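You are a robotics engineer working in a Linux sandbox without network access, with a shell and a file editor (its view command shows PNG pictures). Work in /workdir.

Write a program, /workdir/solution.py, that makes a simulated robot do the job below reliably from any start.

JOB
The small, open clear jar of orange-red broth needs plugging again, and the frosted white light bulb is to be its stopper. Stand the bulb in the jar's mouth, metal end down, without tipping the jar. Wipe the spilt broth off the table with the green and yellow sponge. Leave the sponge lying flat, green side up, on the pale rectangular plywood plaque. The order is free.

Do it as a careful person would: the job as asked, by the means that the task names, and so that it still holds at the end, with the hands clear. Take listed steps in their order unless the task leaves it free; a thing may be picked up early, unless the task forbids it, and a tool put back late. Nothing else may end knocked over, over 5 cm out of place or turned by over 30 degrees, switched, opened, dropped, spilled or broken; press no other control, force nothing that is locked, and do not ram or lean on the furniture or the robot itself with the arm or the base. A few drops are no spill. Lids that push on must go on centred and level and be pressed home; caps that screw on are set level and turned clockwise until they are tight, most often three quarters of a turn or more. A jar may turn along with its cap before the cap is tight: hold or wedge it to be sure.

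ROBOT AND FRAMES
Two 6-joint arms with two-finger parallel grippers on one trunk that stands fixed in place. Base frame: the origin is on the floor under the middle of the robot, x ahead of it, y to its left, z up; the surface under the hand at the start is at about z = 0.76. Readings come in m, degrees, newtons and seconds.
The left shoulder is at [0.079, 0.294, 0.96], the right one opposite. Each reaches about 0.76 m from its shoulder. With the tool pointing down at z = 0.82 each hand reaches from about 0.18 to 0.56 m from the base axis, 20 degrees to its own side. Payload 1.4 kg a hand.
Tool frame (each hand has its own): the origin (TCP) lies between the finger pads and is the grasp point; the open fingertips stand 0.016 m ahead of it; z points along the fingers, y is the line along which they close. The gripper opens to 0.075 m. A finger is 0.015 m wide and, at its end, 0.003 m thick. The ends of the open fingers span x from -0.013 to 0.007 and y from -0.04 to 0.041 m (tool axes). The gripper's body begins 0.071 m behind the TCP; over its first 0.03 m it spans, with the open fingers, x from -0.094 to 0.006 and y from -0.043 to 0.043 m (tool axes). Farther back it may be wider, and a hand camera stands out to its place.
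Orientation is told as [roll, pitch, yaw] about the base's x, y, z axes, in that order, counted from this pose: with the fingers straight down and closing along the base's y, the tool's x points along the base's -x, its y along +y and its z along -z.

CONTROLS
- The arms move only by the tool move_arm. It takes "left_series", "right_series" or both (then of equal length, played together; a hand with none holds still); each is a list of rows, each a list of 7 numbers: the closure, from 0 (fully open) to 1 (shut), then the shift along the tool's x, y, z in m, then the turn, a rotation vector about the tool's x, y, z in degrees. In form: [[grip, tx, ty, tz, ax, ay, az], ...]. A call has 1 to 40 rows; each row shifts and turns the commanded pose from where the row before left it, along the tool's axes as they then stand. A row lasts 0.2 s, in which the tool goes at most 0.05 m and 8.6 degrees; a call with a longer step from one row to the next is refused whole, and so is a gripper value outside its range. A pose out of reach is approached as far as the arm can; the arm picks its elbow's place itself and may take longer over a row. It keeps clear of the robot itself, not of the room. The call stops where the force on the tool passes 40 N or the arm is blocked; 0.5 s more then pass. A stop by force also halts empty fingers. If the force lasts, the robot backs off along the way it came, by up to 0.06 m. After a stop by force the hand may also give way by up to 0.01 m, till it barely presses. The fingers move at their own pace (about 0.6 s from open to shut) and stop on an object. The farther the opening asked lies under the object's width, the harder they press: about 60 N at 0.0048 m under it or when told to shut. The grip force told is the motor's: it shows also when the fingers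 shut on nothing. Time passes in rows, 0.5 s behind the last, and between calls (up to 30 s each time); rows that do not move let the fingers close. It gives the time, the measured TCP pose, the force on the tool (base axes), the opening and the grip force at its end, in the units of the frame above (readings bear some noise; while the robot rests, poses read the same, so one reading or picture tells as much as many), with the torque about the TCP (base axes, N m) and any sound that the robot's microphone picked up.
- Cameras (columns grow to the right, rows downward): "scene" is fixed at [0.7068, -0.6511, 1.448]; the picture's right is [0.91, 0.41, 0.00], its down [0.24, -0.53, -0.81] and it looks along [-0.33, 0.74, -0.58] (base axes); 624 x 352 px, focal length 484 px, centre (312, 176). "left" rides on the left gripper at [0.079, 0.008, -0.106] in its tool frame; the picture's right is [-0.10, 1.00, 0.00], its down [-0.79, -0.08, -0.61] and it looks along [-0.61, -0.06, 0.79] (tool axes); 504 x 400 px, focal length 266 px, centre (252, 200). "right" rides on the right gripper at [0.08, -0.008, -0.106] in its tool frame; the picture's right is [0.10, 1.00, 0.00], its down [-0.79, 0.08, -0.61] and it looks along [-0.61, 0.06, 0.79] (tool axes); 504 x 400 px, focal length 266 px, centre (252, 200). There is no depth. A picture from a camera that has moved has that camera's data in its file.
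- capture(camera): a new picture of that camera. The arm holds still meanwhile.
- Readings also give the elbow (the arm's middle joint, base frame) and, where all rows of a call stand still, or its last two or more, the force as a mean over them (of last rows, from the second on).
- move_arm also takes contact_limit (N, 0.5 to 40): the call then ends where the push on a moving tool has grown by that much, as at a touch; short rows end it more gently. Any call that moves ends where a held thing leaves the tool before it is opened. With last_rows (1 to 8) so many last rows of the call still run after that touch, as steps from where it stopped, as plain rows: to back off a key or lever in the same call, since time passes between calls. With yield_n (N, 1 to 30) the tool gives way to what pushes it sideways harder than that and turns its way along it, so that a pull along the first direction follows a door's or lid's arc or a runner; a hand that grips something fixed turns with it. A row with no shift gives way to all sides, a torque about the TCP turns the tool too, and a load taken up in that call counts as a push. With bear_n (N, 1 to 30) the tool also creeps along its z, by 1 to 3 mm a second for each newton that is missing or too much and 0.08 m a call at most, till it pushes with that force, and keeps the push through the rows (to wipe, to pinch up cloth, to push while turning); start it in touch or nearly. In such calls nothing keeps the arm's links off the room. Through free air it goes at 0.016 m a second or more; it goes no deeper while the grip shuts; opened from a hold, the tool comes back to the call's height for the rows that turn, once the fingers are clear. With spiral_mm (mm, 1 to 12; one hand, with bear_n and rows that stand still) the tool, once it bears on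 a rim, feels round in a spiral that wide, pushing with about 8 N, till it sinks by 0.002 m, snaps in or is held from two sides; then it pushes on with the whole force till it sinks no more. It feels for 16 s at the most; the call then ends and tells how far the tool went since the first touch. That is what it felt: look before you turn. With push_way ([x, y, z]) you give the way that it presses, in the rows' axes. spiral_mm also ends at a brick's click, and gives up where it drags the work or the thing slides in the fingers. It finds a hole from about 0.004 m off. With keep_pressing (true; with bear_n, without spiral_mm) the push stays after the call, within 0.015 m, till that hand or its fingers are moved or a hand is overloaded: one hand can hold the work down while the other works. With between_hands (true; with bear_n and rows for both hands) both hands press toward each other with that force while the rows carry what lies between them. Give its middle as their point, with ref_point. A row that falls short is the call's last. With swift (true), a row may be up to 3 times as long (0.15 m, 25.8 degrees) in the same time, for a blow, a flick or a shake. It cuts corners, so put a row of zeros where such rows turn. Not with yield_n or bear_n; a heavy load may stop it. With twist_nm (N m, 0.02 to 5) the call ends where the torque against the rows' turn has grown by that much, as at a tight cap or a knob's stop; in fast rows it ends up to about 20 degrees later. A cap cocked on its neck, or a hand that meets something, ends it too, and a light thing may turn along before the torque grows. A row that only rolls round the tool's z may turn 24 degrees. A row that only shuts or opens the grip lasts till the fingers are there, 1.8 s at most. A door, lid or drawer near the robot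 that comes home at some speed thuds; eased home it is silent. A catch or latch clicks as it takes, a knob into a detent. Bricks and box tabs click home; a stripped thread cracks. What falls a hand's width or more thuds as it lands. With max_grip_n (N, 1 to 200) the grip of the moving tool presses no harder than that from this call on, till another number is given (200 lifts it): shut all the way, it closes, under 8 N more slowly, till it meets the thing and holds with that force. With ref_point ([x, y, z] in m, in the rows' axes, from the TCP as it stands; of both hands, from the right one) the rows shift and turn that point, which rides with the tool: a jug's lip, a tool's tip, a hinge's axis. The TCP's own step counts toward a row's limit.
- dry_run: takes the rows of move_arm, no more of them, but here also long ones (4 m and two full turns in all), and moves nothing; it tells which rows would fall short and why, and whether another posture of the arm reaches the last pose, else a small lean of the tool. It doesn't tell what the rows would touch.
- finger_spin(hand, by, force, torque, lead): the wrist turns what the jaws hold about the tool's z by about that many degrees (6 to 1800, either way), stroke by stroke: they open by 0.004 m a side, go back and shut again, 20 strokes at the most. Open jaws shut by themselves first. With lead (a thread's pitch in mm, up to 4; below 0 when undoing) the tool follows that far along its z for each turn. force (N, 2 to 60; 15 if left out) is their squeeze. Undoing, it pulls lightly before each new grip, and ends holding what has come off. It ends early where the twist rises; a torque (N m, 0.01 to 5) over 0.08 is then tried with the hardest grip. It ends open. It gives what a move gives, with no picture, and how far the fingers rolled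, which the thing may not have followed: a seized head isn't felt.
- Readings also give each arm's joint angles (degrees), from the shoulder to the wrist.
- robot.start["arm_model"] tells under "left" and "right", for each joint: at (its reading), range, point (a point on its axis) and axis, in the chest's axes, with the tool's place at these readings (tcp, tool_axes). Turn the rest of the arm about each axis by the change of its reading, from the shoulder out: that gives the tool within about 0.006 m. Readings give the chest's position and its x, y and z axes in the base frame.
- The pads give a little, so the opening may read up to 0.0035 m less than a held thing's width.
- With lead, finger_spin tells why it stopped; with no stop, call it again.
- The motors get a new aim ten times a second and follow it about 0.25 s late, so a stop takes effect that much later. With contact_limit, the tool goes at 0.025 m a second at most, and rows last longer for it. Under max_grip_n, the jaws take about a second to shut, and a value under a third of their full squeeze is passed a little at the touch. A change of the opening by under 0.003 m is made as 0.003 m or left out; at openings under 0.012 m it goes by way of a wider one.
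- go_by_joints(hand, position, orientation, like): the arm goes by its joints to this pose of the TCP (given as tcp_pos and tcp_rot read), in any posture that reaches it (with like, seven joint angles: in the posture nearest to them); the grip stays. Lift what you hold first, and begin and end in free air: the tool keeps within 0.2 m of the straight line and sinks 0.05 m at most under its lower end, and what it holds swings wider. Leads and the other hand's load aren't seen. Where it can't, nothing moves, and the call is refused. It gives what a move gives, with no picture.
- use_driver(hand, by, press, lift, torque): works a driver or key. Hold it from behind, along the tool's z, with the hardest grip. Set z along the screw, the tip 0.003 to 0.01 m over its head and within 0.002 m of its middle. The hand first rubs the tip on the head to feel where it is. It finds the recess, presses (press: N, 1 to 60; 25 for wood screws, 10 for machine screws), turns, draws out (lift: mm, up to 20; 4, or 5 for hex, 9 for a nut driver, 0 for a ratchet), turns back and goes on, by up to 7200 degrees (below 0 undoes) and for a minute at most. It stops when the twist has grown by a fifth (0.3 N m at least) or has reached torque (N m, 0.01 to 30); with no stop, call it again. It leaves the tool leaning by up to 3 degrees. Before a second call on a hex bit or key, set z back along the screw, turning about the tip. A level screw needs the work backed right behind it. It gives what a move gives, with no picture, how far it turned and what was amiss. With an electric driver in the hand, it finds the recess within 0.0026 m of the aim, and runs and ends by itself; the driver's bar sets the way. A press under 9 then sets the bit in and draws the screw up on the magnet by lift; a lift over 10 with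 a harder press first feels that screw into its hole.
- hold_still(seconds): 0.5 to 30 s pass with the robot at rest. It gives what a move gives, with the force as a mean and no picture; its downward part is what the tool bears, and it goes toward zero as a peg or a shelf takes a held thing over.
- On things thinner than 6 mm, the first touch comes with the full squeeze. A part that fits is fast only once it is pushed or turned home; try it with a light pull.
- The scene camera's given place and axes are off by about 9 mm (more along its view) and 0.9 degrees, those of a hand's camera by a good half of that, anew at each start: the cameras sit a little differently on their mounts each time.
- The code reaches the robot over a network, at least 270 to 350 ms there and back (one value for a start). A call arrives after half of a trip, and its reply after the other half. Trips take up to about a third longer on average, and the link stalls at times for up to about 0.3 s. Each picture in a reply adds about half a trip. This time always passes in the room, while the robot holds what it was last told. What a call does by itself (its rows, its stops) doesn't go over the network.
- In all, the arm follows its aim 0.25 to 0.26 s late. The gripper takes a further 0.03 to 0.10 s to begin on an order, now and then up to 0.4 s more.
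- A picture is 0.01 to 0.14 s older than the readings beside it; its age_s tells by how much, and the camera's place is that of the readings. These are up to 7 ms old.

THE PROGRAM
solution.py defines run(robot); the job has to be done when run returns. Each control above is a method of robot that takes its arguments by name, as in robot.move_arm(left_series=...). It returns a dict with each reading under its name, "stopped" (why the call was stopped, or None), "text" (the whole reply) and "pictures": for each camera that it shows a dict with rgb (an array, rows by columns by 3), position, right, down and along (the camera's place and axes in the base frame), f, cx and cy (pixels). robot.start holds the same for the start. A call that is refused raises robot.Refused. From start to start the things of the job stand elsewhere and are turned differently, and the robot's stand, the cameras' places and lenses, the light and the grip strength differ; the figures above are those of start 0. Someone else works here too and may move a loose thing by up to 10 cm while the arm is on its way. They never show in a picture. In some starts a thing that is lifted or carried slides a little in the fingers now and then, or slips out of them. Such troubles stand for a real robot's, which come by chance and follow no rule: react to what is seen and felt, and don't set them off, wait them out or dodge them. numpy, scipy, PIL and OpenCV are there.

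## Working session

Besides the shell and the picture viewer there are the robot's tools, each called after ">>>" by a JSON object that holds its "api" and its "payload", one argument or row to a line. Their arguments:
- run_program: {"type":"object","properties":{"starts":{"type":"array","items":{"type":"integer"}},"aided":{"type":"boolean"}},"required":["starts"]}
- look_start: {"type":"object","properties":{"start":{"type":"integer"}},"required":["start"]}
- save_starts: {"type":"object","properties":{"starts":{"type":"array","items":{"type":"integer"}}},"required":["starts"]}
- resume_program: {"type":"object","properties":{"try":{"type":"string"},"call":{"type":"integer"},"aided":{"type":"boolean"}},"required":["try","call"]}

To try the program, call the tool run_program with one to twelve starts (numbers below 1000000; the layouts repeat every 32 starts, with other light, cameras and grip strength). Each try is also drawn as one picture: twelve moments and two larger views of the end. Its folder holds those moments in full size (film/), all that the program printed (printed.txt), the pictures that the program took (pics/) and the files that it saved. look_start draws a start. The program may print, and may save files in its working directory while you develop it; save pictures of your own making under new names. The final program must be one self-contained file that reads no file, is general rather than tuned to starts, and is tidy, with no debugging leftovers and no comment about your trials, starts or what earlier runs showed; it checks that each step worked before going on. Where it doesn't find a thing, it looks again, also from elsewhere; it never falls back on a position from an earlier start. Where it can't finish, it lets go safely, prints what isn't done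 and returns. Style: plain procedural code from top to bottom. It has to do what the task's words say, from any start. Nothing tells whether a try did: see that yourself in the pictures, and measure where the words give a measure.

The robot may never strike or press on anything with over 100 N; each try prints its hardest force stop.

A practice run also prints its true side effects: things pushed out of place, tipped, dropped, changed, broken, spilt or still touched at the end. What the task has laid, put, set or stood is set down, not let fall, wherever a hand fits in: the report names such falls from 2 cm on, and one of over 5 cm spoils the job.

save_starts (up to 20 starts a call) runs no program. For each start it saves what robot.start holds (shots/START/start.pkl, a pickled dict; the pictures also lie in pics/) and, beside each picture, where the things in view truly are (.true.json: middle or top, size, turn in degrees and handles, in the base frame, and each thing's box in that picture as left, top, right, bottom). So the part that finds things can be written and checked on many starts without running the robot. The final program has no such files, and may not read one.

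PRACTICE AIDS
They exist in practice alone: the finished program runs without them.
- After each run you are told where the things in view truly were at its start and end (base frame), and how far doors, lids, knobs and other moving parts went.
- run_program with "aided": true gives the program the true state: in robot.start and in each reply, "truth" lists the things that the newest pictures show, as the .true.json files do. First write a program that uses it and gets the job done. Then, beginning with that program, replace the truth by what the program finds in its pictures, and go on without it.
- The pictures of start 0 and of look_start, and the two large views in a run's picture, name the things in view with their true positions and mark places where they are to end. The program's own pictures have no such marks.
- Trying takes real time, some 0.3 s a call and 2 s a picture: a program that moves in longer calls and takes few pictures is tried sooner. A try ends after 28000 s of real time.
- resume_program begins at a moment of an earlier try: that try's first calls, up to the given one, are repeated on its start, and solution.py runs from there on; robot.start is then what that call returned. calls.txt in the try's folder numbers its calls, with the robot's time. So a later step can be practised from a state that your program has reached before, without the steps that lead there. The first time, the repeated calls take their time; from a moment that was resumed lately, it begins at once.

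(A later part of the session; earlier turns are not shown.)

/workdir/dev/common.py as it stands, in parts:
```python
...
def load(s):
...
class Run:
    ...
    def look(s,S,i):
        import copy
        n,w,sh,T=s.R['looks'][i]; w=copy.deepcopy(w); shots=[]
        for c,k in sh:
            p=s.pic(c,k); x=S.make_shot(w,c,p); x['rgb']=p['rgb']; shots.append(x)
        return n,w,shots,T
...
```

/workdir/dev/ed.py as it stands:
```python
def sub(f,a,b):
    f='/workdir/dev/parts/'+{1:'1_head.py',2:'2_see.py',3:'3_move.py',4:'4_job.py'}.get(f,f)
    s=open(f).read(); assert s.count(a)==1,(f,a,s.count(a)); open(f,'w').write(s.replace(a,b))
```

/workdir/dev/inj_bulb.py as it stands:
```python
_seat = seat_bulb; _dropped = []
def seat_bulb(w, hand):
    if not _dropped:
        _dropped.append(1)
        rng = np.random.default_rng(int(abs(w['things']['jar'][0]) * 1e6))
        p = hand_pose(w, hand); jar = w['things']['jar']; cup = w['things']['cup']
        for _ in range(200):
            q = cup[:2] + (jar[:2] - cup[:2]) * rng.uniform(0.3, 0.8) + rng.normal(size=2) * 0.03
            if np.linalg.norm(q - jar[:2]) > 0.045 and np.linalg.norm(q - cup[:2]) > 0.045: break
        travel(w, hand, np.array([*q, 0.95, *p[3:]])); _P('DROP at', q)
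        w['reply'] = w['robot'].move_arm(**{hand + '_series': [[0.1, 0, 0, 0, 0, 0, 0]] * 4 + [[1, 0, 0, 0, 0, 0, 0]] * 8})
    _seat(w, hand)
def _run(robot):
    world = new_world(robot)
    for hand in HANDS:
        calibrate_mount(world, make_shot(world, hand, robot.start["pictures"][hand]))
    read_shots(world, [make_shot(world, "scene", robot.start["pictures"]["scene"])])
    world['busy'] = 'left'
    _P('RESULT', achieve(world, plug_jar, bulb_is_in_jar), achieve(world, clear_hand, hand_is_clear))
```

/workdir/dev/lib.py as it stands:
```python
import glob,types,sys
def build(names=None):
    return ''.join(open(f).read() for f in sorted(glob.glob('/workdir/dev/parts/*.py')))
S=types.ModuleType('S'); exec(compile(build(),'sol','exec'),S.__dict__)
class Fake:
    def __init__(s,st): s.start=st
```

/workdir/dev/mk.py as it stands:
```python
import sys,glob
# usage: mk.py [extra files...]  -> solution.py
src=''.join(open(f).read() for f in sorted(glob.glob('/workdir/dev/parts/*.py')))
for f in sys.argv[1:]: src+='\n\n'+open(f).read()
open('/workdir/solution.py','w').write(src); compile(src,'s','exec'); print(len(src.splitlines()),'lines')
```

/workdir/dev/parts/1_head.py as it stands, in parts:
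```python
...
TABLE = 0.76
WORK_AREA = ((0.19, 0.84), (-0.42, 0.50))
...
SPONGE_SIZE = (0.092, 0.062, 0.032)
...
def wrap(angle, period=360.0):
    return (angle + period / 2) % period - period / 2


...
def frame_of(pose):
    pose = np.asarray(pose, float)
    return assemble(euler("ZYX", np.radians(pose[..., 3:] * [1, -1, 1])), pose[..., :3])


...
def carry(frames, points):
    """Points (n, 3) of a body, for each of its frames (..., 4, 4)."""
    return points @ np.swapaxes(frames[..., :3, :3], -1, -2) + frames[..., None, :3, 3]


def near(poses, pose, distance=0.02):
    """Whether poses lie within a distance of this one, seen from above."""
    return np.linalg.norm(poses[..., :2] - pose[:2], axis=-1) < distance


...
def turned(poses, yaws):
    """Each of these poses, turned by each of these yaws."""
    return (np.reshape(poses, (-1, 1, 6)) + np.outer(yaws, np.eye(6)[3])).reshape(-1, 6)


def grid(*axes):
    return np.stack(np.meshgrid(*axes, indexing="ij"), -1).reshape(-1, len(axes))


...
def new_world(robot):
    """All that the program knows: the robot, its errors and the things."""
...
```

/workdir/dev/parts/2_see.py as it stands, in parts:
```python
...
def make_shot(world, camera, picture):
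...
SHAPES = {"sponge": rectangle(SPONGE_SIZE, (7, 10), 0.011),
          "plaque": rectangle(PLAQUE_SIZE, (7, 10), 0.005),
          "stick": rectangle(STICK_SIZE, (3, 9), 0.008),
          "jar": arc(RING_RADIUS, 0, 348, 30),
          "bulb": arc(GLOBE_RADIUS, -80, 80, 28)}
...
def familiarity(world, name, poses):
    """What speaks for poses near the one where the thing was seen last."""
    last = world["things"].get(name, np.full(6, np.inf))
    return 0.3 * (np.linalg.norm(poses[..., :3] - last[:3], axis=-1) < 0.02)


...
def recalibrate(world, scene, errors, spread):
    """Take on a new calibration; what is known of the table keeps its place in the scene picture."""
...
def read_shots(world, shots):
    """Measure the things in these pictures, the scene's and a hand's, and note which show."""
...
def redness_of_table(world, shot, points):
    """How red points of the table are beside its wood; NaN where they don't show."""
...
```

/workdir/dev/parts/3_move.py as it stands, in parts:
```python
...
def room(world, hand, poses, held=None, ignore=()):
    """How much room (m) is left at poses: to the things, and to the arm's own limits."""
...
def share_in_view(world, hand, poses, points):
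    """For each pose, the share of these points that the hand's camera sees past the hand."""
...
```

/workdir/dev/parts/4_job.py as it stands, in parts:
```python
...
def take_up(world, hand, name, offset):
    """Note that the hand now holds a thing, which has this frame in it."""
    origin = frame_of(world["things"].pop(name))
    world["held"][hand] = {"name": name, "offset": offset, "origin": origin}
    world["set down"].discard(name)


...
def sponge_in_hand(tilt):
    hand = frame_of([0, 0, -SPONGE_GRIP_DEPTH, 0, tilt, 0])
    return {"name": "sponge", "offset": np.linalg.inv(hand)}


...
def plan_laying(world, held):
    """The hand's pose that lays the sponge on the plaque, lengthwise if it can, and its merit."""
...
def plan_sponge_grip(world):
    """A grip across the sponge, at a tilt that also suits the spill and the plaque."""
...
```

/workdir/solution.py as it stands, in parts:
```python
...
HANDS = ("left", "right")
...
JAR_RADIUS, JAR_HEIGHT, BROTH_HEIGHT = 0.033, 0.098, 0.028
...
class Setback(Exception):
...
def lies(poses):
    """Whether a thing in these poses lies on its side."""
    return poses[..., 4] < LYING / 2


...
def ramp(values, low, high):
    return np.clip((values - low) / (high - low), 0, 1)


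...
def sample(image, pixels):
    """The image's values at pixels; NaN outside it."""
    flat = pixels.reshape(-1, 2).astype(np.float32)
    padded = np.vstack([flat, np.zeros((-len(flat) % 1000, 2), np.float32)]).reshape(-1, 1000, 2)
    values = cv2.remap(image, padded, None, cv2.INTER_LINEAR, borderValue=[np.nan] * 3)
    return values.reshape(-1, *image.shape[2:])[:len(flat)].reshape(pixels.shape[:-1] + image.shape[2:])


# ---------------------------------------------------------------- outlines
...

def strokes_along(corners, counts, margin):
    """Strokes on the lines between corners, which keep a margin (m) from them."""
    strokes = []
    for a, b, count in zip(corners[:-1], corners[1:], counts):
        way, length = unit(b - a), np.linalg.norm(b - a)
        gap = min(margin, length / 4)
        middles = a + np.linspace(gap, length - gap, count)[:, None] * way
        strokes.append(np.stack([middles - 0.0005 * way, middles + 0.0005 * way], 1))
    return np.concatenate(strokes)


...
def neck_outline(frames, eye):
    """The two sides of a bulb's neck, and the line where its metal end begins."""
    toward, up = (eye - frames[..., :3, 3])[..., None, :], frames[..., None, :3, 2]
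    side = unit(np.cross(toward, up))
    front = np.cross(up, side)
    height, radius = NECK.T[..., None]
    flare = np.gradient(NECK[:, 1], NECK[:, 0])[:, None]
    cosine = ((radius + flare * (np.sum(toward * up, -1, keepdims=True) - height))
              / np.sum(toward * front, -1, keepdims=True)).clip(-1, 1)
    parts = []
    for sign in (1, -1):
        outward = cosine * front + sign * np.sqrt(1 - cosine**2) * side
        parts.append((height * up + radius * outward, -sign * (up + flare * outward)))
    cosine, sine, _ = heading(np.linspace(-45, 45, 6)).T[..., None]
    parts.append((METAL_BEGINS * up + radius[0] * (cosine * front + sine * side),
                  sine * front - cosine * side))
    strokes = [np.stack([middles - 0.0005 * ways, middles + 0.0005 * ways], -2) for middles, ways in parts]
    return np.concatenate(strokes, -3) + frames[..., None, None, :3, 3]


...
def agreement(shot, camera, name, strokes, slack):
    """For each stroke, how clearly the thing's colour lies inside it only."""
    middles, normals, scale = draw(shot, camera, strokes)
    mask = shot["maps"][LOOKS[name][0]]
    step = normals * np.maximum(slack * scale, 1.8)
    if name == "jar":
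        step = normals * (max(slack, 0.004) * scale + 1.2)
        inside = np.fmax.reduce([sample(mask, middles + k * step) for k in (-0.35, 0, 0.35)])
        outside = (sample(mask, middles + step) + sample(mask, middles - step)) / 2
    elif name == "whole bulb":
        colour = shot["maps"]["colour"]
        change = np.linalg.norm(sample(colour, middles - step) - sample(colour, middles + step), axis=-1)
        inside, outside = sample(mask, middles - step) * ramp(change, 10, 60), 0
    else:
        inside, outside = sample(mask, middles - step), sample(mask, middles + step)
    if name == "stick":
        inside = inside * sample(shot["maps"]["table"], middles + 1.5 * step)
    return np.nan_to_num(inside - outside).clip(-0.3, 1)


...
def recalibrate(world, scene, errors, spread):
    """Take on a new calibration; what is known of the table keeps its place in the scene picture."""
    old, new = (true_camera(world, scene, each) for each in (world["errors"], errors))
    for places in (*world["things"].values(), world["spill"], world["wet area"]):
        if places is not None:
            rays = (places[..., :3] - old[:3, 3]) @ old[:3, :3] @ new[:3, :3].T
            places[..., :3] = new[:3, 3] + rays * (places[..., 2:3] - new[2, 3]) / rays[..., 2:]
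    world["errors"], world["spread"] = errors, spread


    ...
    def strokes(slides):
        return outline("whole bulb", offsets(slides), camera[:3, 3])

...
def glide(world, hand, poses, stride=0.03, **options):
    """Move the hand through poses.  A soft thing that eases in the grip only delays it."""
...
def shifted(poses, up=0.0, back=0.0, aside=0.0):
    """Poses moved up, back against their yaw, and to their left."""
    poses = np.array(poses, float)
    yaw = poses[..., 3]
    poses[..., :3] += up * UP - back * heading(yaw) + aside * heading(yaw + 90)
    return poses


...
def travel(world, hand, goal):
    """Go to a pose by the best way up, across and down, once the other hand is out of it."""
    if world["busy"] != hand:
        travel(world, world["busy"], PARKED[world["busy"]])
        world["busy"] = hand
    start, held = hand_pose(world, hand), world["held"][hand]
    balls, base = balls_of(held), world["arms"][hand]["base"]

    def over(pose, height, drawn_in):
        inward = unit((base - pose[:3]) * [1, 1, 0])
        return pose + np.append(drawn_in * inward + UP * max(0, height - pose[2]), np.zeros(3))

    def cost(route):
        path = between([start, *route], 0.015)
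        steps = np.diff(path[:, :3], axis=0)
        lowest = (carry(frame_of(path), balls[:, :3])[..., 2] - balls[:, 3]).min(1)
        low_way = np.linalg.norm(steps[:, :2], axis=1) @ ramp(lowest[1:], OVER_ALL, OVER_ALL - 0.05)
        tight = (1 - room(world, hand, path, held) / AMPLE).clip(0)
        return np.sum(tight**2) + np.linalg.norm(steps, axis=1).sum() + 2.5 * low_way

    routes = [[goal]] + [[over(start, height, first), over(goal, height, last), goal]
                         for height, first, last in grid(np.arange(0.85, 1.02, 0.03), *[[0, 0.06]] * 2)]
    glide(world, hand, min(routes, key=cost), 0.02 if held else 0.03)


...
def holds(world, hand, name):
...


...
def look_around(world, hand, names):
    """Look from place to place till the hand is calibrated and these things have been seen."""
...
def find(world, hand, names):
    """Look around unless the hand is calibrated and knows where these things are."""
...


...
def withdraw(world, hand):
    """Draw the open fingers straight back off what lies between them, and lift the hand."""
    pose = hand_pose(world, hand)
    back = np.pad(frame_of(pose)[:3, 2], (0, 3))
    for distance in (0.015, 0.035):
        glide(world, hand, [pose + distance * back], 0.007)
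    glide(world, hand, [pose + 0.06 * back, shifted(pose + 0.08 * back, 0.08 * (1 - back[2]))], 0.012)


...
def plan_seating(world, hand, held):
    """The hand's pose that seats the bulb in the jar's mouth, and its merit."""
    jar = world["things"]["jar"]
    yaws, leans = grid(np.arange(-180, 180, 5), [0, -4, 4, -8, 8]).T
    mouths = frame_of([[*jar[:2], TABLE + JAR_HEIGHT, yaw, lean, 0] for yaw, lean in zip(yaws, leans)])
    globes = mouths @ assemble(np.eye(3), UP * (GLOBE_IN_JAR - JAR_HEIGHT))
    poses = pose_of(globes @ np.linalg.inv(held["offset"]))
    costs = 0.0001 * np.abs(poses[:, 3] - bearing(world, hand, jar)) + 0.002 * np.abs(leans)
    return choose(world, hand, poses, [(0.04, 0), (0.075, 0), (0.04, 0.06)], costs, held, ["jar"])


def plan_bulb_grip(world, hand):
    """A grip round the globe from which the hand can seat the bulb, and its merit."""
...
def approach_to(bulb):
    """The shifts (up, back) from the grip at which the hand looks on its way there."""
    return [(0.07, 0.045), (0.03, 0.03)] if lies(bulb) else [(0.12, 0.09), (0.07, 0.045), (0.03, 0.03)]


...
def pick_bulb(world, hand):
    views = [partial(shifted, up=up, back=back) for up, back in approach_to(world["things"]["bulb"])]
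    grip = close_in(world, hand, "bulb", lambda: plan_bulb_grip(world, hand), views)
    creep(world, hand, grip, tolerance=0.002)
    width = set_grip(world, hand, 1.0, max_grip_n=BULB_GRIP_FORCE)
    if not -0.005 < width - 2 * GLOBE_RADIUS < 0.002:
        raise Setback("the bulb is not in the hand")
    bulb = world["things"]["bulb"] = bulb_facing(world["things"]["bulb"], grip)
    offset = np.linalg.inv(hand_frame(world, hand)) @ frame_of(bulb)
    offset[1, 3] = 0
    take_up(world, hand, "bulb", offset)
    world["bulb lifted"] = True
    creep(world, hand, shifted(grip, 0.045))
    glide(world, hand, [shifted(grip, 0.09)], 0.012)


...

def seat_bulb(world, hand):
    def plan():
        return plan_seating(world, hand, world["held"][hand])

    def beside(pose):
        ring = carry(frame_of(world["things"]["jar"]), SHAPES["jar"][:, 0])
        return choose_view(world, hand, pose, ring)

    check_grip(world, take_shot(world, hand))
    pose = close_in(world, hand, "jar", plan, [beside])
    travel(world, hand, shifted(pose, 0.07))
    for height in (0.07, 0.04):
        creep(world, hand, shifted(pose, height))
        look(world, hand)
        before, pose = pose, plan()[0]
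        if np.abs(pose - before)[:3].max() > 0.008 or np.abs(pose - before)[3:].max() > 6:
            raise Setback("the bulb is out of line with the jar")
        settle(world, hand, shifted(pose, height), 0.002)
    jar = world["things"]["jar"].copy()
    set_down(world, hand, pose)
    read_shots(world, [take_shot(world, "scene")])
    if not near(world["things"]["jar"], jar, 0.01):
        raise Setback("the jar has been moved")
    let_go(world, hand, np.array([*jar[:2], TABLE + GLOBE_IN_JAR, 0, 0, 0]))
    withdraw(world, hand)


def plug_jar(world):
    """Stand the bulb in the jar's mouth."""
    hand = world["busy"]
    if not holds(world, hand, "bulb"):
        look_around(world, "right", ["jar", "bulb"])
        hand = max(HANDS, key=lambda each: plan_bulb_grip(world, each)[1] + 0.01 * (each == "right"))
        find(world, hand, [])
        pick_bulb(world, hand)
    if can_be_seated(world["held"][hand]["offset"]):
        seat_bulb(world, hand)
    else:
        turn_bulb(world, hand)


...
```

```bash
cd /workdir/dev && python - <<'EOF'
from ed import sub
sub(3,'''def choose_view(world, hand, pose, points):''','''def overhang(world, hand, poses):
    """How much nearer the robot than all things the hand's load is, so maybe off the table."""
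    held = world["held"][hand]
    if not held:
        return np.zeros(len(poses))
    nearest = min(held["origin"][0, 3], *[pose[0] for pose in world["things"].values()])
    return (nearest - poses[:, 0]).clip(0)


def choose_view(world, hand, pose, points):''')
sub(3,'''    costs = (0.05 * (1 - share_in_view(world, hand, poses, points))
''','''    costs = (0.05 * (1 - share_in_view(world, hand, poses, points))
             + 0.6 * overhang(world, hand, poses)
''')
sub(3,'''        return np.sum(tight**2) + np.linalg.norm(steps, axis=1).sum() + 2.5 * low_way
''','''        return (np.sum(tight**2 + overhang(world, hand, path))
                + np.linalg.norm(steps, axis=1).sum() + 2.5 * low_way)
''')
sub(2,'''    A bulb that has left its cup may rest at several heights, so a new place
    for it has to be white in the scene picture as well.
''','''    A bulb that has left its cup may rest at several heights, and from afar it
    looks like the empty cup or the arms.  So only a hand's camera may find a new
    place for it, which has to be white in the scene picture as well.
''')
sub(2,'''        poses = poses[white | (familiarity(world, name, poses) > 0)]''','''        poses = poses[white & (shot is not scene) | (familiarity(world, name, poses) > 0)]''')
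sub(2,'''    that is largely hidden is only looked for where it was.  From afar, the bulb
    outside its cup is not told from the empty cup or the arms, so it is left to
    a hand's camera.
''','''    that is largely hidden is only looked for where it was.
''')
sub(2,'''            if name == "bulb" and world["bulb lifted"] and shot["camera"] == "scene":
                continue
''','')
sub(2,'''~near(poses, things[holder], 0.04)]''','''~near(poses, things[holder], 0.05)]''')
EOF
cat > t27.py <<'EOF'
from common import *
from lib import *
for s in range(32):
    st,T,B=load(s); w=S.new_world(Fake(st))
    if 'jar' not in T: T['jar']=np.array([T['bulb'][0]+.16,T['bulb'][1]+.02,0,0])
    if 'stick' not in T: T['stick']=np.array([T['bulb'][0]+.184,T['bulb'][1]+.253,0,-23])
    for n,z in dict(sponge=.792,plaque=.772,stick=.762,jar=.8427,bulb=.84).items(): w['things'][n]=np.array([*T[n][:2],z,T[n][3],0,0])
    w['things']['cup']=w['things']['bulb']; c=T['bulb'][:2]+[.07,.30]; edge=T['bulb'][0]-.235
    P=S.grid(np.arange(-.03,.031,.002),np.arange(-.03,.031,.002)); P=P[np.linalg.norm(P,axis=1)<.031]; w['spill']=np.c_[P+c,np.full(len(P),.76)]
    g=S.plan_sponge_grip(w)[0]; S.take_up(w,'left','sponge',S.sponge_in_hand(g[4])['offset']); held=w['held']['left']
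    l,ml=S.plan_laying(w,held); pts=S.carry(S.frame_of(w['things']['plaque']),S.SHAPES['plaque'][:,0]); o=S.overhang; out=f'{s:2d} lay x-edge {(l[0]-edge)*1e3:3.0f} yaw {l[3]:4.0f}'
    for f in (lambda w,h,p:np.zeros(len(p)),o):
        S.overhang=f; v=S.choose_view(w,'left',l,pts)
        out+=f" | x-edge {(v[0]-edge)*1e3:4.0f} z {v[2]:.2f} dyaw {v[3]-l[3]:3.0f} share {S.share_in_view(w,'left',v[None],pts)[0]:.2f} room {S.room(w,'left',v,held)*1e3:3.0f}"
    print(out)
EOF
python t27.py
```

```text
 0 lay x-edge  74 yaw  -42 | x-edge  -51 z 0.87 dyaw   0 share 0.94 room  31 | x-edge   65 z 0.93 dyaw  25 share 0.94 room 113
 1 lay x-edge  83 yaw -101 | x-edge  -18 z 0.87 dyaw   0 share 1.00 room  58 | x-edge  229 z 0.93 dyaw  25 share 1.00 room  22
 2 lay x-edge 167 yaw  -40 | x-edge   17 z 0.87 dyaw -25 share 1.00 room  45 | x-edge  110 z 0.87 dyaw  25 share 1.00 room  73
 3 lay x-edge  77 yaw  -98 | x-edge    5 z 0.87 dyaw -25 share 1.00 room  38 | x-edge  187 z 0.87 dyaw  25 share 1.00 room  29
 4 lay x-edge  71 yaw    3 | x-edge  -44 z 0.87 dyaw -25 share 1.00 room  37 | x-edge   65 z 0.87 dyaw -25 share 0.68 room  58
 5 lay x-edge 117 yaw  -90 | x-edge  207 z 0.87 dyaw  25 share 1.00 room 100 | x-edge  207 z 0.87 dyaw  25 share 1.00 room 100
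 6 lay x-edge 125 yaw -112 | x-edge   47 z 0.87 dyaw   0 share 0.76 room  89 | x-edge   47 z 0.87 dyaw   0 share 0.76 room  89
 7 lay x-edge 199 yaw   21 | x-edge  119 z 0.87 dyaw -25 share 0.94 room  38 | x-edge  206 z 0.87 dyaw   0 share 0.44 room  68
 8 lay x-edge 108 yaw  -65 | x-edge  153 z 0.90 dyaw  25 share 1.00 room 117 | x-edge  153 z 0.90 dyaw  25 share 1.00 room 117
 9 lay x-edge 119 yaw   20 | x-edge   37 z 0.87 dyaw -25 share 1.00 room  71 | x-edge  132 z 0.87 dyaw   0 share 0.79 room  38
10 lay x-edge  62 yaw   10 | x-edge  -77 z 0.93 dyaw  25 share 0.94 room  23 | x-edge   71 z 0.87 dyaw -25 share 0.47 room  59
11 lay x-edge 141 yaw    7 | x-edge   96 z 0.87 dyaw   0 share 1.00 room  73 | x-edge  156 z 0.87 dyaw  25 share 0.79 room  32
12 lay x-edge 113 yaw  -40 | x-edge   75 z 0.90 dyaw  25 share 1.00 room  83 | x-edge  121 z 0.90 dyaw  25 share 0.71 room  46
13 lay x-edge 114 yaw -128 | x-edge   38 z 0.93 dyaw   0 share 0.97 room  49 | x-edge   98 z 0.87 dyaw -25 share 1.00 room  18
14 lay x-edge  44 yaw -139 | x-edge   11 z 0.87 dyaw   0 share 0.94 room  42 | x-edge  148 z 0.87 dyaw  25 share 0.76 room  25
15 lay x-edge 130 yaw    1 | x-edge   12 z 0.87 dyaw -25 share 1.00 room  43 | x-edge  158 z 0.87 dyaw -25 share 0.71 room  86
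16 lay x-edge  88 yaw    0 | x-edge   88 z 0.87 dyaw   0 share 0.94 room  73 | x-edge   88 z 0.87 dyaw   0 share 0.94 room  73
17 lay x-edge  60 yaw  -18 | x-edge   40 z 0.90 dyaw  25 share 1.00 room  72 | x-edge   69 z 0.87 dyaw   0 share 0.85 room  88
18 lay x-edge  73 yaw   -1 | x-edge   45 z 0.87 dyaw   0 share 0.94 room  30 | x-edge   75 z 0.87 dyaw   0 share 0.91 room  60
19 lay x-edge 103 yaw   -4 | x-edge  -23 z 0.87 dyaw -25 share 1.00 room  58 | x-edge  141 z 0.87 dyaw -25 share 0.71 room  86
20 lay x-edge  46 yaw -124 | x-edge   22 z 0.87 dyaw -25 share 0.97 room  30 | x-edge  213 z 0.87 dyaw  25 share 1.00 room  22
21 lay x-edge  99 yaw  -51 | x-edge  -89 z 0.96 dyaw -25 share 1.00 room  24 | x-edge   98 z 0.93 dyaw  25 share 0.91 room  51
22 lay x-edge  58 yaw   38 | x-edge   19 z 0.87 dyaw -25 share 1.00 room  40 | x-edge   85 z 0.93 dyaw   0 share 0.79 room  32
23 lay x-edge 103 yaw -117 | x-edge   77 z 0.87 dyaw -25 share 0.85 room  27 | x-edge  225 z 0.93 dyaw  25 share 0.65 room  26
24 lay x-edge 113 yaw   31 | x-edge   56 z 0.87 dyaw -25 share 1.00 room  40 | x-edge  123 z 0.87 dyaw   0 share 0.94 room  26
25 lay x-edge  58 yaw  -37 | x-edge   -8 z 0.87 dyaw  25 share 1.00 room  25 | x-edge   58 z 0.90 dyaw  25 share 0.97 room  91
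26 lay x-edge  73 yaw  -33 | x-edge   -4 z 0.87 dyaw  25 share 1.00 room  29 | x-edge   88 z 0.87 dyaw   0 share 0.74 room  53
27 lay x-edge  75 yaw -104 | x-edge  199 z 0.87 dyaw  25 share 1.00 room  94 | x-edge  199 z 0.87 dyaw  25 share 1.00 room  94
28 lay x-edge 135 yaw  -10 | x-edge    1 z 0.87 dyaw -25 share 1.00 room  32 | x-edge   67 z 0.90 dyaw  25 share 0.97 room  84
29 lay x-edge  92 yaw  -20 | x-edge   -5 z 0.87 dyaw   0 share 0.94 room  26 | x-edge  105 z 0.87 dyaw   0 share 0.76 room  73
30 lay x-edge 120 yaw    1 | x-edge   -2 z 0.87 dyaw  25 share 0.79 room  29 | x-edge  118 z 0.87 dyaw -25 share 0.62 room  63
31 lay x-edge 128 yaw  -46 | x-edge  -41 z 0.90 dyaw -25 share 0.82 room  49 | x-edge  152 z 0.93 dyaw   0 share 0.74 room  93
```

```bash
cd /workdir/dev && python - <<'EOF'
from ed import sub
sub(3,'''    """How much nearer the robot than all things the hand's load is, so maybe off the table."""
    held = world["held"][hand]
    if not held:
        return np.zeros(len(poses))
    nearest = min(held["origin"][0, 3], *[pose[0] for pose in world["things"].values()])
    return (nearest - poses[:, 0]).clip(0)
''','''    """How far what the hand carries stands out over the table's edge at these poses."""
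    reach = SPONGE_SIZE[0] / 2 if world["held"][hand] else -np.inf
    return (world["table edge"] + reach - poses[:, 0]).clip(0)
''')
sub(2,'''def find_spill(world, shots):''','''def find_table_edge(world, shot):
    """How far ahead of the robot the table's wood begins."""
    ahead = np.arange(0.1, 0.45, 0.005)
    points = grid(ahead, np.arange(*WORK_AREA[1], 0.02), [TABLE])
    wood = np.nan_to_num(redness_of_table(world, shot, points)) > 0.5
    return ahead[np.argmax(wood.reshape(len(ahead), -1).mean(1) > 0.35)]


def find_spill(world, shots):''')
sub(2,"# ---------------------------------------------------------------- the spill","# ---------------------------------------------------------------- the table and the spill")
sub(4,'''    read_shots(world, [make_shot(world, "scene", robot.start["pictures"]["scene"])])
''','''    scene = make_shot(world, "scene", robot.start["pictures"]["scene"])
    read_shots(world, [scene])
    world["table edge"] = find_table_edge(world, scene)
''')
EOF
cat > t28.py <<'EOF'
from common import *
from lib import *
o=[]
for s in range(40):
    st,T,B=load(s); w=S.new_world(Fake(st)); sc=S.make_shot(w,'scene',st['pictures']['scene'])
    o.append(round((S.find_table_edge(w,sc)-T['bulb'][0]+.235)*1e3))
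print(o)
EOF
python t28.py; sed -i "s/; edge=T\['bulb'\]\[0\]-.235/; edge=w['table edge']=T['bulb'][0]-.235/" t27.py; python t27.py | cut -c1-24,72-
```

```text
[10, 5, 35, -10, 0, -5, -5, -15, 15, -15, -5, -5, -15, 0, 15, -10, 10, 10, -15, -15, -10, 0, 15, 5, -20, -10, -15, -25, -5, 20, -25, 5, 10, -5, -10, 10, -10, 30, -20, 0]
 0 lay x-edge  74 yaw  -m  31 | x-edge   43 z 0.90 dyaw  25 share 1.00 room  83
 1 lay x-edge  83 yaw -1m  58 | x-edge  229 z 0.93 dyaw  25 share 1.00 room  22
 2 lay x-edge 167 yaw  -m  45 | x-edge  110 z 0.87 dyaw  25 share 1.00 room  73
 3 lay x-edge  77 yaw  -m  38 | x-edge  187 z 0.87 dyaw  25 share 1.00 room  29
 4 lay x-edge  71 yaw   m  37 | x-edge   65 z 0.87 dyaw -25 share 0.68 room  58
 5 lay x-edge 117 yaw  -m 100 | x-edge  207 z 0.87 dyaw  25 share 1.00 room 100
 6 lay x-edge 125 yaw -1m  89 | x-edge   47 z 0.87 dyaw   0 share 0.76 room  89
 7 lay x-edge 199 yaw   m  38 | x-edge  119 z 0.87 dyaw -25 share 0.94 room  38
 8 lay x-edge 108 yaw  -m 117 | x-edge  153 z 0.90 dyaw  25 share 1.00 room 117
 9 lay x-edge 119 yaw   m  71 | x-edge  104 z 0.87 dyaw   0 share 0.94 room  58
10 lay x-edge  62 yaw   m  23 | x-edge   41 z 0.87 dyaw -25 share 0.68 room  53
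11 lay x-edge 141 yaw   m  73 | x-edge   96 z 0.87 dyaw   0 share 1.00 room  73
12 lay x-edge 113 yaw  -m  83 | x-edge   75 z 0.90 dyaw  25 share 1.00 room  83
13 lay x-edge 114 yaw -1m  49 | x-edge   56 z 0.87 dyaw -25 share 0.94 room  34
14 lay x-edge  44 yaw -1m  42 | x-edge  148 z 0.87 dyaw  25 share 0.76 room  25
15 lay x-edge 130 yaw   m  43 | x-edge   72 z 0.87 dyaw   0 share 0.94 room  25
16 lay x-edge  88 yaw   m  73 | x-edge   88 z 0.87 dyaw   0 share 0.94 room  73
17 lay x-edge  60 yaw  -m  72 | x-edge   40 z 0.90 dyaw  25 share 1.00 room  72
18 lay x-edge  73 yaw   m  30 | x-edge   45 z 0.87 dyaw   0 share 0.94 room  30
19 lay x-edge 103 yaw   m  58 | x-edge   81 z 0.87 dyaw   0 share 0.76 room  77
20 lay x-edge  46 yaw -1m  30 | x-edge  213 z 0.87 dyaw  25 share 1.00 room  22
21 lay x-edge  99 yaw  -m  24 | x-edge   98 z 0.93 dyaw  25 share 0.91 room  51
22 lay x-edge  58 yaw   m  40 | x-edge   37 z 0.90 dyaw -25 share 1.00 room  34
23 lay x-edge 103 yaw -1m  27 | x-edge   77 z 0.87 dyaw -25 share 0.85 room  27
24 lay x-edge 113 yaw   m  40 | x-edge   56 z 0.87 dyaw -25 share 1.00 room  40
25 lay x-edge  58 yaw  -m  25 | x-edge   58 z 0.90 dyaw  25 share 0.97 room  91
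26 lay x-edge  73 yaw  -m  29 | x-edge   88 z 0.87 dyaw   0 share 0.74 room  53
27 lay x-edge  75 yaw -1m  94 | x-edge  199 z 0.87 dyaw  25 share 1.00 room  94
28 lay x-edge 135 yaw  -m  32 | x-edge   55 z 0.87 dyaw   0 share 0.94 room  25
29 lay x-edge  92 yaw  -m  26 | x-edge   48 z 0.90 dyaw  25 share 0.97 room  82
30 lay x-edge 120 yaw   m  29 | x-edge   58 z 0.87 dyaw   0 share 0.74 room  53
31 lay x-edge 128 yaw  -m  49 | x-edge  152 z 0.93 dyaw   0 share 0.74 room  93
```

```bash
cd /workdir/dev && python - <<'EOF'
from ed import sub
sub(3,'''(world["table edge"] + reach''','''(world["table edge"][0] + reach''')
sub(2,'''    """How far ahead of the robot the table's wood begins."""''','''    """The point ahead of the robot at which the table's wood begins."""''')
sub(2,'''    return ahead[np.argmax(wood.reshape(len(ahead), -1).mean(1) > 0.35)]''','''    return np.array([ahead[np.argmax(wood.reshape(len(ahead), -1).mean(1) > 0.35)], 0, TABLE])''')
sub(2,'''    for places in (*world["things"].values(), world["spill"], world["wet area"]):''','''    marks = [world[key] for key in ("spill", "wet area", "table edge")]
    for places in (*world["things"].values(), *marks):''')
sub(1,'''"spill": None, "wet area": None, "bulb lifted": False, "set down": set()}''','''"spill": None, "wet area": None, "table edge": None,
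             "bulb lifted": False, "set down": set()}''')
sub(4,'''    read_shots(world, [scene])
    world["table edge"] = find_table_edge(world, scene)
''','''    world["table edge"] = find_table_edge(world, scene)
    read_shots(world, [scene])
''')
EOF
sed -i "s/w\['table edge'\]=T\['bulb'\]\[0\]-.235/T['bulb'][0]-.235; w['table edge']=[edge,0,.76]/" t27.py
sed -i 's/    read_shots(world, \[make_shot(world, "scene", robot.start\["pictures"\]\["scene"\])\])/    scene = make_shot(world, "scene", robot.start["pictures"]["scene"]); world["table edge"] = find_table_edge(world, scene); read_shots(world, [scene])/' inj_bulb.py
cat > t28.py <<'EOF'
from common import *
from lib import S
for d in sorted(glob.glob('/workdir/runs/024_*')):
    R=Run(os.path.basename(d)); n,w,shots,T=R.look(S,0); w['table edge']=S.find_table_edge(w,shots[0]); e0=w['table edge'][0]
    n,w2,_,T=R.look(S,4); S.recalibrate(w,shots[0],w2['errors'],w2['spread'])
    print(round((e0-w2['things']['cup'][0]+.235)*1e3),round((w['table edge'][0]-w2['things']['cup'][0]+.235)*1e3),end=' | ')
EOF
python t28.py; python t27.py | head -2; awk 'length>100{print FILENAME":"FNR": "length}' parts/*.py; python -m pyflakes --version
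```

```text
-3 3 | -14 0 | 0 0 | -10 0 | 9 0 | 22 -2 | 16 -1 | 17 -1 | -7 -3 | 9 5 | 5 -3 | 5 2 |  0 lay x-edge  74 yaw  -42 | x-edge  -51 z 0.87 dyaw   0 share 0.94 room  31 | x-edge   43 z 0.90 dyaw  25 share 1.00 room  83
 1 lay x-edge  83 yaw -101 | x-edge  -18 z 0.87 dyaw   0 share 1.00 room  58 | x-edge  229 z 0.93 dyaw  25 share 1.00 room  22
parts/2_see.py:71: 104
parts/2_see.py:128: 107
parts/2_see.py:172: 105
parts/2_see.py:395: 101
parts/3_move.py:278: 104
parts/4_job.py:107: 102
parts/4_job.py:321: 103
parts/4_job.py:356: 103
parts/4_job.py:365: 101
parts/4_job.py:425: 101
python3.13: No module named pyflakes
```

```bash
cd /workdir/dev && python - <<'EOF'
from ed import sub
sub(2,'''    values = cv2.remap(image, padded, None, cv2.INTER_LINEAR, borderValue=[np.nan] * 3)
    return values.reshape(-1, *image.shape[2:])[:len(flat)].reshape(pixels.shape[:-1] + image.shape[2:])
''','''    values = cv2.remap(image, padded, None, cv2.INTER_LINEAR, borderValue=[np.nan] * 3)
    channels = image.shape[2:]
    return values.reshape(-1, *channels)[:len(flat)].reshape(pixels.shape[:-1] + channels)
''')
sub(2,'''    strokes = [np.stack([middles - 0.0005 * ways, middles + 0.0005 * ways], -2) for middles, ways in parts]
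    return np.concatenate(strokes, -3) + frames[..., None, None, :3, 3]
''','''    strokes = np.concatenate([strokes_at(*part) for part in parts], -3)
    return strokes + frames[..., None, None, :3, 3]
''')
sub(2,'''def strokes_along(corners, counts, margin):''','''def strokes_at(middles, ways):
    return np.stack([middles - 0.0005 * ways, middles + 0.0005 * ways], -2)


def strokes_along(corners, counts, margin):''')
sub(2,'''        middles = a + np.linspace(gap, length - gap, count)[:, None] * way
        strokes.append(np.stack([middles - 0.0005 * way, middles + 0.0005 * way], 1))
''','''        strokes.append(strokes_at(a + np.linspace(gap, length - gap, count)[:, None] * way, way))
''')
sub(2,'''        colour = shot["maps"]["colour"]
        change = np.linalg.norm(sample(colour, middles - step) - sample(colour, middles + step), axis=-1)
        inside, outside = sample(mask, middles - step) * ramp(change, 10, 60), 0
''','''        colour = shot["maps"]["colour"]
        change = sample(colour, middles - step) - sample(colour, middles + step)
        contrast = ramp(np.linalg.norm(change, axis=-1), 10, 60)
        inside, outside = sample(mask, middles - step) * contrast, 0
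''')
sub(2,'''"""Take on a new calibration; what is known of the table keeps its place in the scene picture."""''','''"""Take on a new calibration; all that is known keeps its place in the scene picture."""''')
sub(3,'''    routes = [[goal]] + [[over(start, height, first), over(goal, height, last), goal]
                         for height, first, last in grid(np.arange(0.85, 1.02, 0.03), *[[0, 0.06]] * 2)]
''','''    detours = grid(np.arange(0.85, 1.02, 0.03), [0, 0.06], [0, 0.06])
    routes = [[goal]] + [[over(start, height, first), over(goal, height, last), goal]
                         for height, first, last in detours]
''')
sub(4,'''    glide(world, hand, [pose + 0.06 * back, shifted(pose + 0.08 * back, 0.08 * (1 - back[2]))], 0.012)
''','''    lifted = shifted(pose + 0.08 * back, 0.08 * (1 - back[2]))
    glide(world, hand, [pose + 0.06 * back, lifted], 0.012)
''')
sub(4,'''    mouths = frame_of([[*jar[:2], TABLE + JAR_HEIGHT, yaw, lean, 0] for yaw, lean in zip(yaws, leans)])
''','''    mouths = frame_of([[*jar[:2], TABLE + JAR_HEIGHT, yaw, lean, 0]
                       for yaw, lean in zip(yaws, leans)])
''')
sub(4,'''    return [(0.07, 0.045), (0.03, 0.03)] if lies(bulb) else [(0.12, 0.09), (0.07, 0.045), (0.03, 0.03)]
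''','''    stations = [(0.12, 0.09), (0.07, 0.045), (0.03, 0.03)]
    return stations[1:] if lies(bulb) else stations
''')
sub(4,'''    views = [partial(shifted, up=up, back=back) for up, back in approach_to(world["things"]["bulb"])]
''','''    """Take the bulb by its globe and lift it."""
    views = [partial(shifted, up=up, back=back)
             for up, back in approach_to(world["things"]["bulb"])]
''')
sub(4,'''def seat_bulb(world, hand):
''','''def seat_bulb(world, hand):
    """Line the held bulb up over the jar, lower it into the mouth and let it go."""
''')
sub(4,'''    hand = world["busy"]
    if not holds(world, hand, "bulb"):
        look_around(world, "right", ["jar", "bulb"])
        hand = max(HANDS, key=lambda each: plan_bulb_grip(world, each)[1] + 0.01 * (each == "right"))
        find(world, hand, [])
''','''    hand = "left" if holds(world, "left", "bulb") else "right"
    if not holds(world, hand, "bulb"):
        look_around(world, "right", ["jar", "bulb"])
        merits = {each: plan_bulb_grip(world, each)[1] for each in HANDS}
        if not world["held"]["left"] and merits["left"] > merits["right"] + 0.01:
            hand = "left"
        find(world, hand, [])
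''')
EOF
awk 'length>100{print FILENAME":"FNR": "length}' parts/*.py; python mk.py; cat > /tmp/unused.py <<'EOF'
import ast,re,collections
s=open('/workdir/solution.py').read(); t=ast.parse(s)
loads=collections.Counter(n.id for n in ast.walk(t) if isinstance(n,ast.Name) and isinstance(n.ctx,ast.Load))
for n in t.body:
    names=[n.name] if isinstance(n,(ast.FunctionDef,ast.ClassDef)) else [x.id for x in ast.walk(n) if isinstance(x,ast.Name) and isinstance(x.ctx,ast.Store)] if isinstance(n,ast.Assign) else [a.asname or a.name for a in n.names] if isinstance(n,(ast.Import,ast.ImportFrom)) else []
    for x in names:
        if not loads[x]: print('unused',x)
for f in ast.walk(t):
    if isinstance(f,ast.FunctionDef):
        L={n.id for n in ast.walk(f) if isinstance(n,ast.Name) and isinstance(n.ctx,ast.Load)}
        for x in {n.id for n in ast.walk(f) if isinstance(n,ast.Name) and isinstance(n.ctx,ast.Store)}|{a.arg for a in f.args.args}:
            if x not in L and x!='_': print(f.name,'unused',x)
print([m.start() for m in re.finditer(r'\n\n\n\n',s)], re.findall(r'truth|open\(|pickle',s))
EOF
python /tmp/unused.py; python t13.py | tail -5
```

```text
1592 lines
unused run
[] []
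28 sp y  -4 t20 r 16 | wipe y -21 len101 m 29 | lay off  0 r 65 m 25 | r y  15 t45 m 50 seat t45 m 25
29 sp y -82 t20 r 83 | wipe y -10 len102 m 28 | lay off  0 r 44 m 25 | r y  27 t45 m 50 seat t45 m 25
30 sp y   6 t30 r 91 | wipe y -16 len101 m 28 | lay off-30 r 33 m 19 | r y  21 t45 m 50 seat t45 m 25
31 sp y -39 t40 r104 | wipe y -19 len101 m 29 | lay off-50 r 25 m 17 | r y  53 t55 m 44 seat t55 m 25
1.4841067790985107
```

```bash
cd /workdir/dev && python t13.py | grep -v 'off  0' | cut -c1-80; cat > t29.py <<'EOF'
from common import *
from lib import *
for s in range(32):
    st,T,B=load(s); w=S.new_world(Fake(st))
    if 'jar' not in T: T['jar']=np.array([T['bulb'][0]+.16,T['bulb'][1]+.02,0,0])
    for n,z in dict(plaque=.772,jar=.8427,bulb=.84).items(): w['things'][n]=np.array([*T[n][:2],z,T[n][3],0,0])
    w['things']['cup']=w['things']['bulb']; p=w['things']['plaque']; o=[]
    for tilt in (0,10,20,30,40):
        held=S.sponge_in_hand(tilt); poses=S.turned([*p[:2],p[2]+.031,0,tilt,0],S.wrap(p[3]+np.array([0,180])))
        r=np.min([S.room(w,'left',S.shifted(poses,*k),held,['plaque']) for k in [(0,0),(.03,0),(.07,.02)]],0); o.append((r*1e3).round().astype(int).tolist())
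    if max(o[2])<25: print(s,p[[0,1]],S.wrap(p[3]+np.array([0,180])).round(),o)
EOF
python t29.py
```

```text
 7 sp y  38 t40 r119 | wipe y -10 len102 m 28 | lay off-10 r 27 m 23 | r y  27 t
17 sp y -16 t10 r 51 | wipe y -16 len101 m 27 | lay off-10 r 24 m 22 | r y  21 t
21 sp y -29 t20 r 39 | wipe y -23 len101 m 29 | lay off-80 r 26 m 13 | r y  17 t
23 sp y  27 t40 r 78 | wipe y -16 len101 m 27 | lay off 10 r 30 m 23 | r y  21 t
26 sp y -12 t30 r 31 | wipe y -21 len101 m 29 | lay off-20 r 27 m 22 | r y  25 t
30 sp y   6 t30 r 91 | wipe y -16 len101 m 28 | lay off-30 r 33 m 19 | r y  21 t
31 sp y -39 t40 r104 | wipe y -19 len101 m 29 | lay off-50 r 25 m 17 | r y  53 t
1.5805509090423584
6 [ 0.42  -0.099] [  68. -112.] [[-14, -34], [-33, -17], [-53, -1], [-74, 14], [-95, 26]]
7 [0.444 0.024] [-149.   31.] [[16, 27], [8, 26], [-8, 23], [-44, 21], [-57, 20]]
12 [ 0.358 -0.177] [140. -40.] [[-90, -79], [-93, -40], [-104, 0], [-140, 31], [-174, 38]]
16 [ 0.283 -0.01 ] [   0. -180.] [[26, -10], [22, -18], [3, -28], [-17, -40], [-35, -53]]
17 [ 0.305 -0.059] [172.  -8.] [[-25, 38], [-32, 22], [-41, 6], [-50, -5], [-74, -12]]
18 [ 0.268 -0.133] [179.  -1.] [[8, 20], [1, 22], [-27, 3], [-46, -17], [-59, -40]]
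21 [ 0.294 -0.163] [  29. -151.] [[-11, -11], [-13, -12], [-17, -14], [-21, -17], [-28, -22]]
23 [ 0.348 -0.163] [-127.   53.] [[-39, -23], [-26, -39], [-13, -56], [-1, -74], [9, -93]]
24 [0.308 0.029] [-149.   31.] [[41, 52], [32, 37], [21, 24], [9, 15], [-6, 9]]
26 [ 0.318 -0.127] [-13. 167.] [[-11, -30], [22, -36], [21, -43], [10, -59], [3, -86]]
30 [ 0.365 -0.146] [-149.   31.] [[-25, -28], [-29, -27], [-34, -27], [-41, -29], [-49, -32]]
31 [ 0.423 -0.197] [   4. -176.] [[-114, -87], [-92, -109], [-70, -133], [-49, -157], [-29, -181]]
```

```bash
cd /workdir/dev && cp -r parts parts_v028 && python mk.py
```

```text
1592 lines
```

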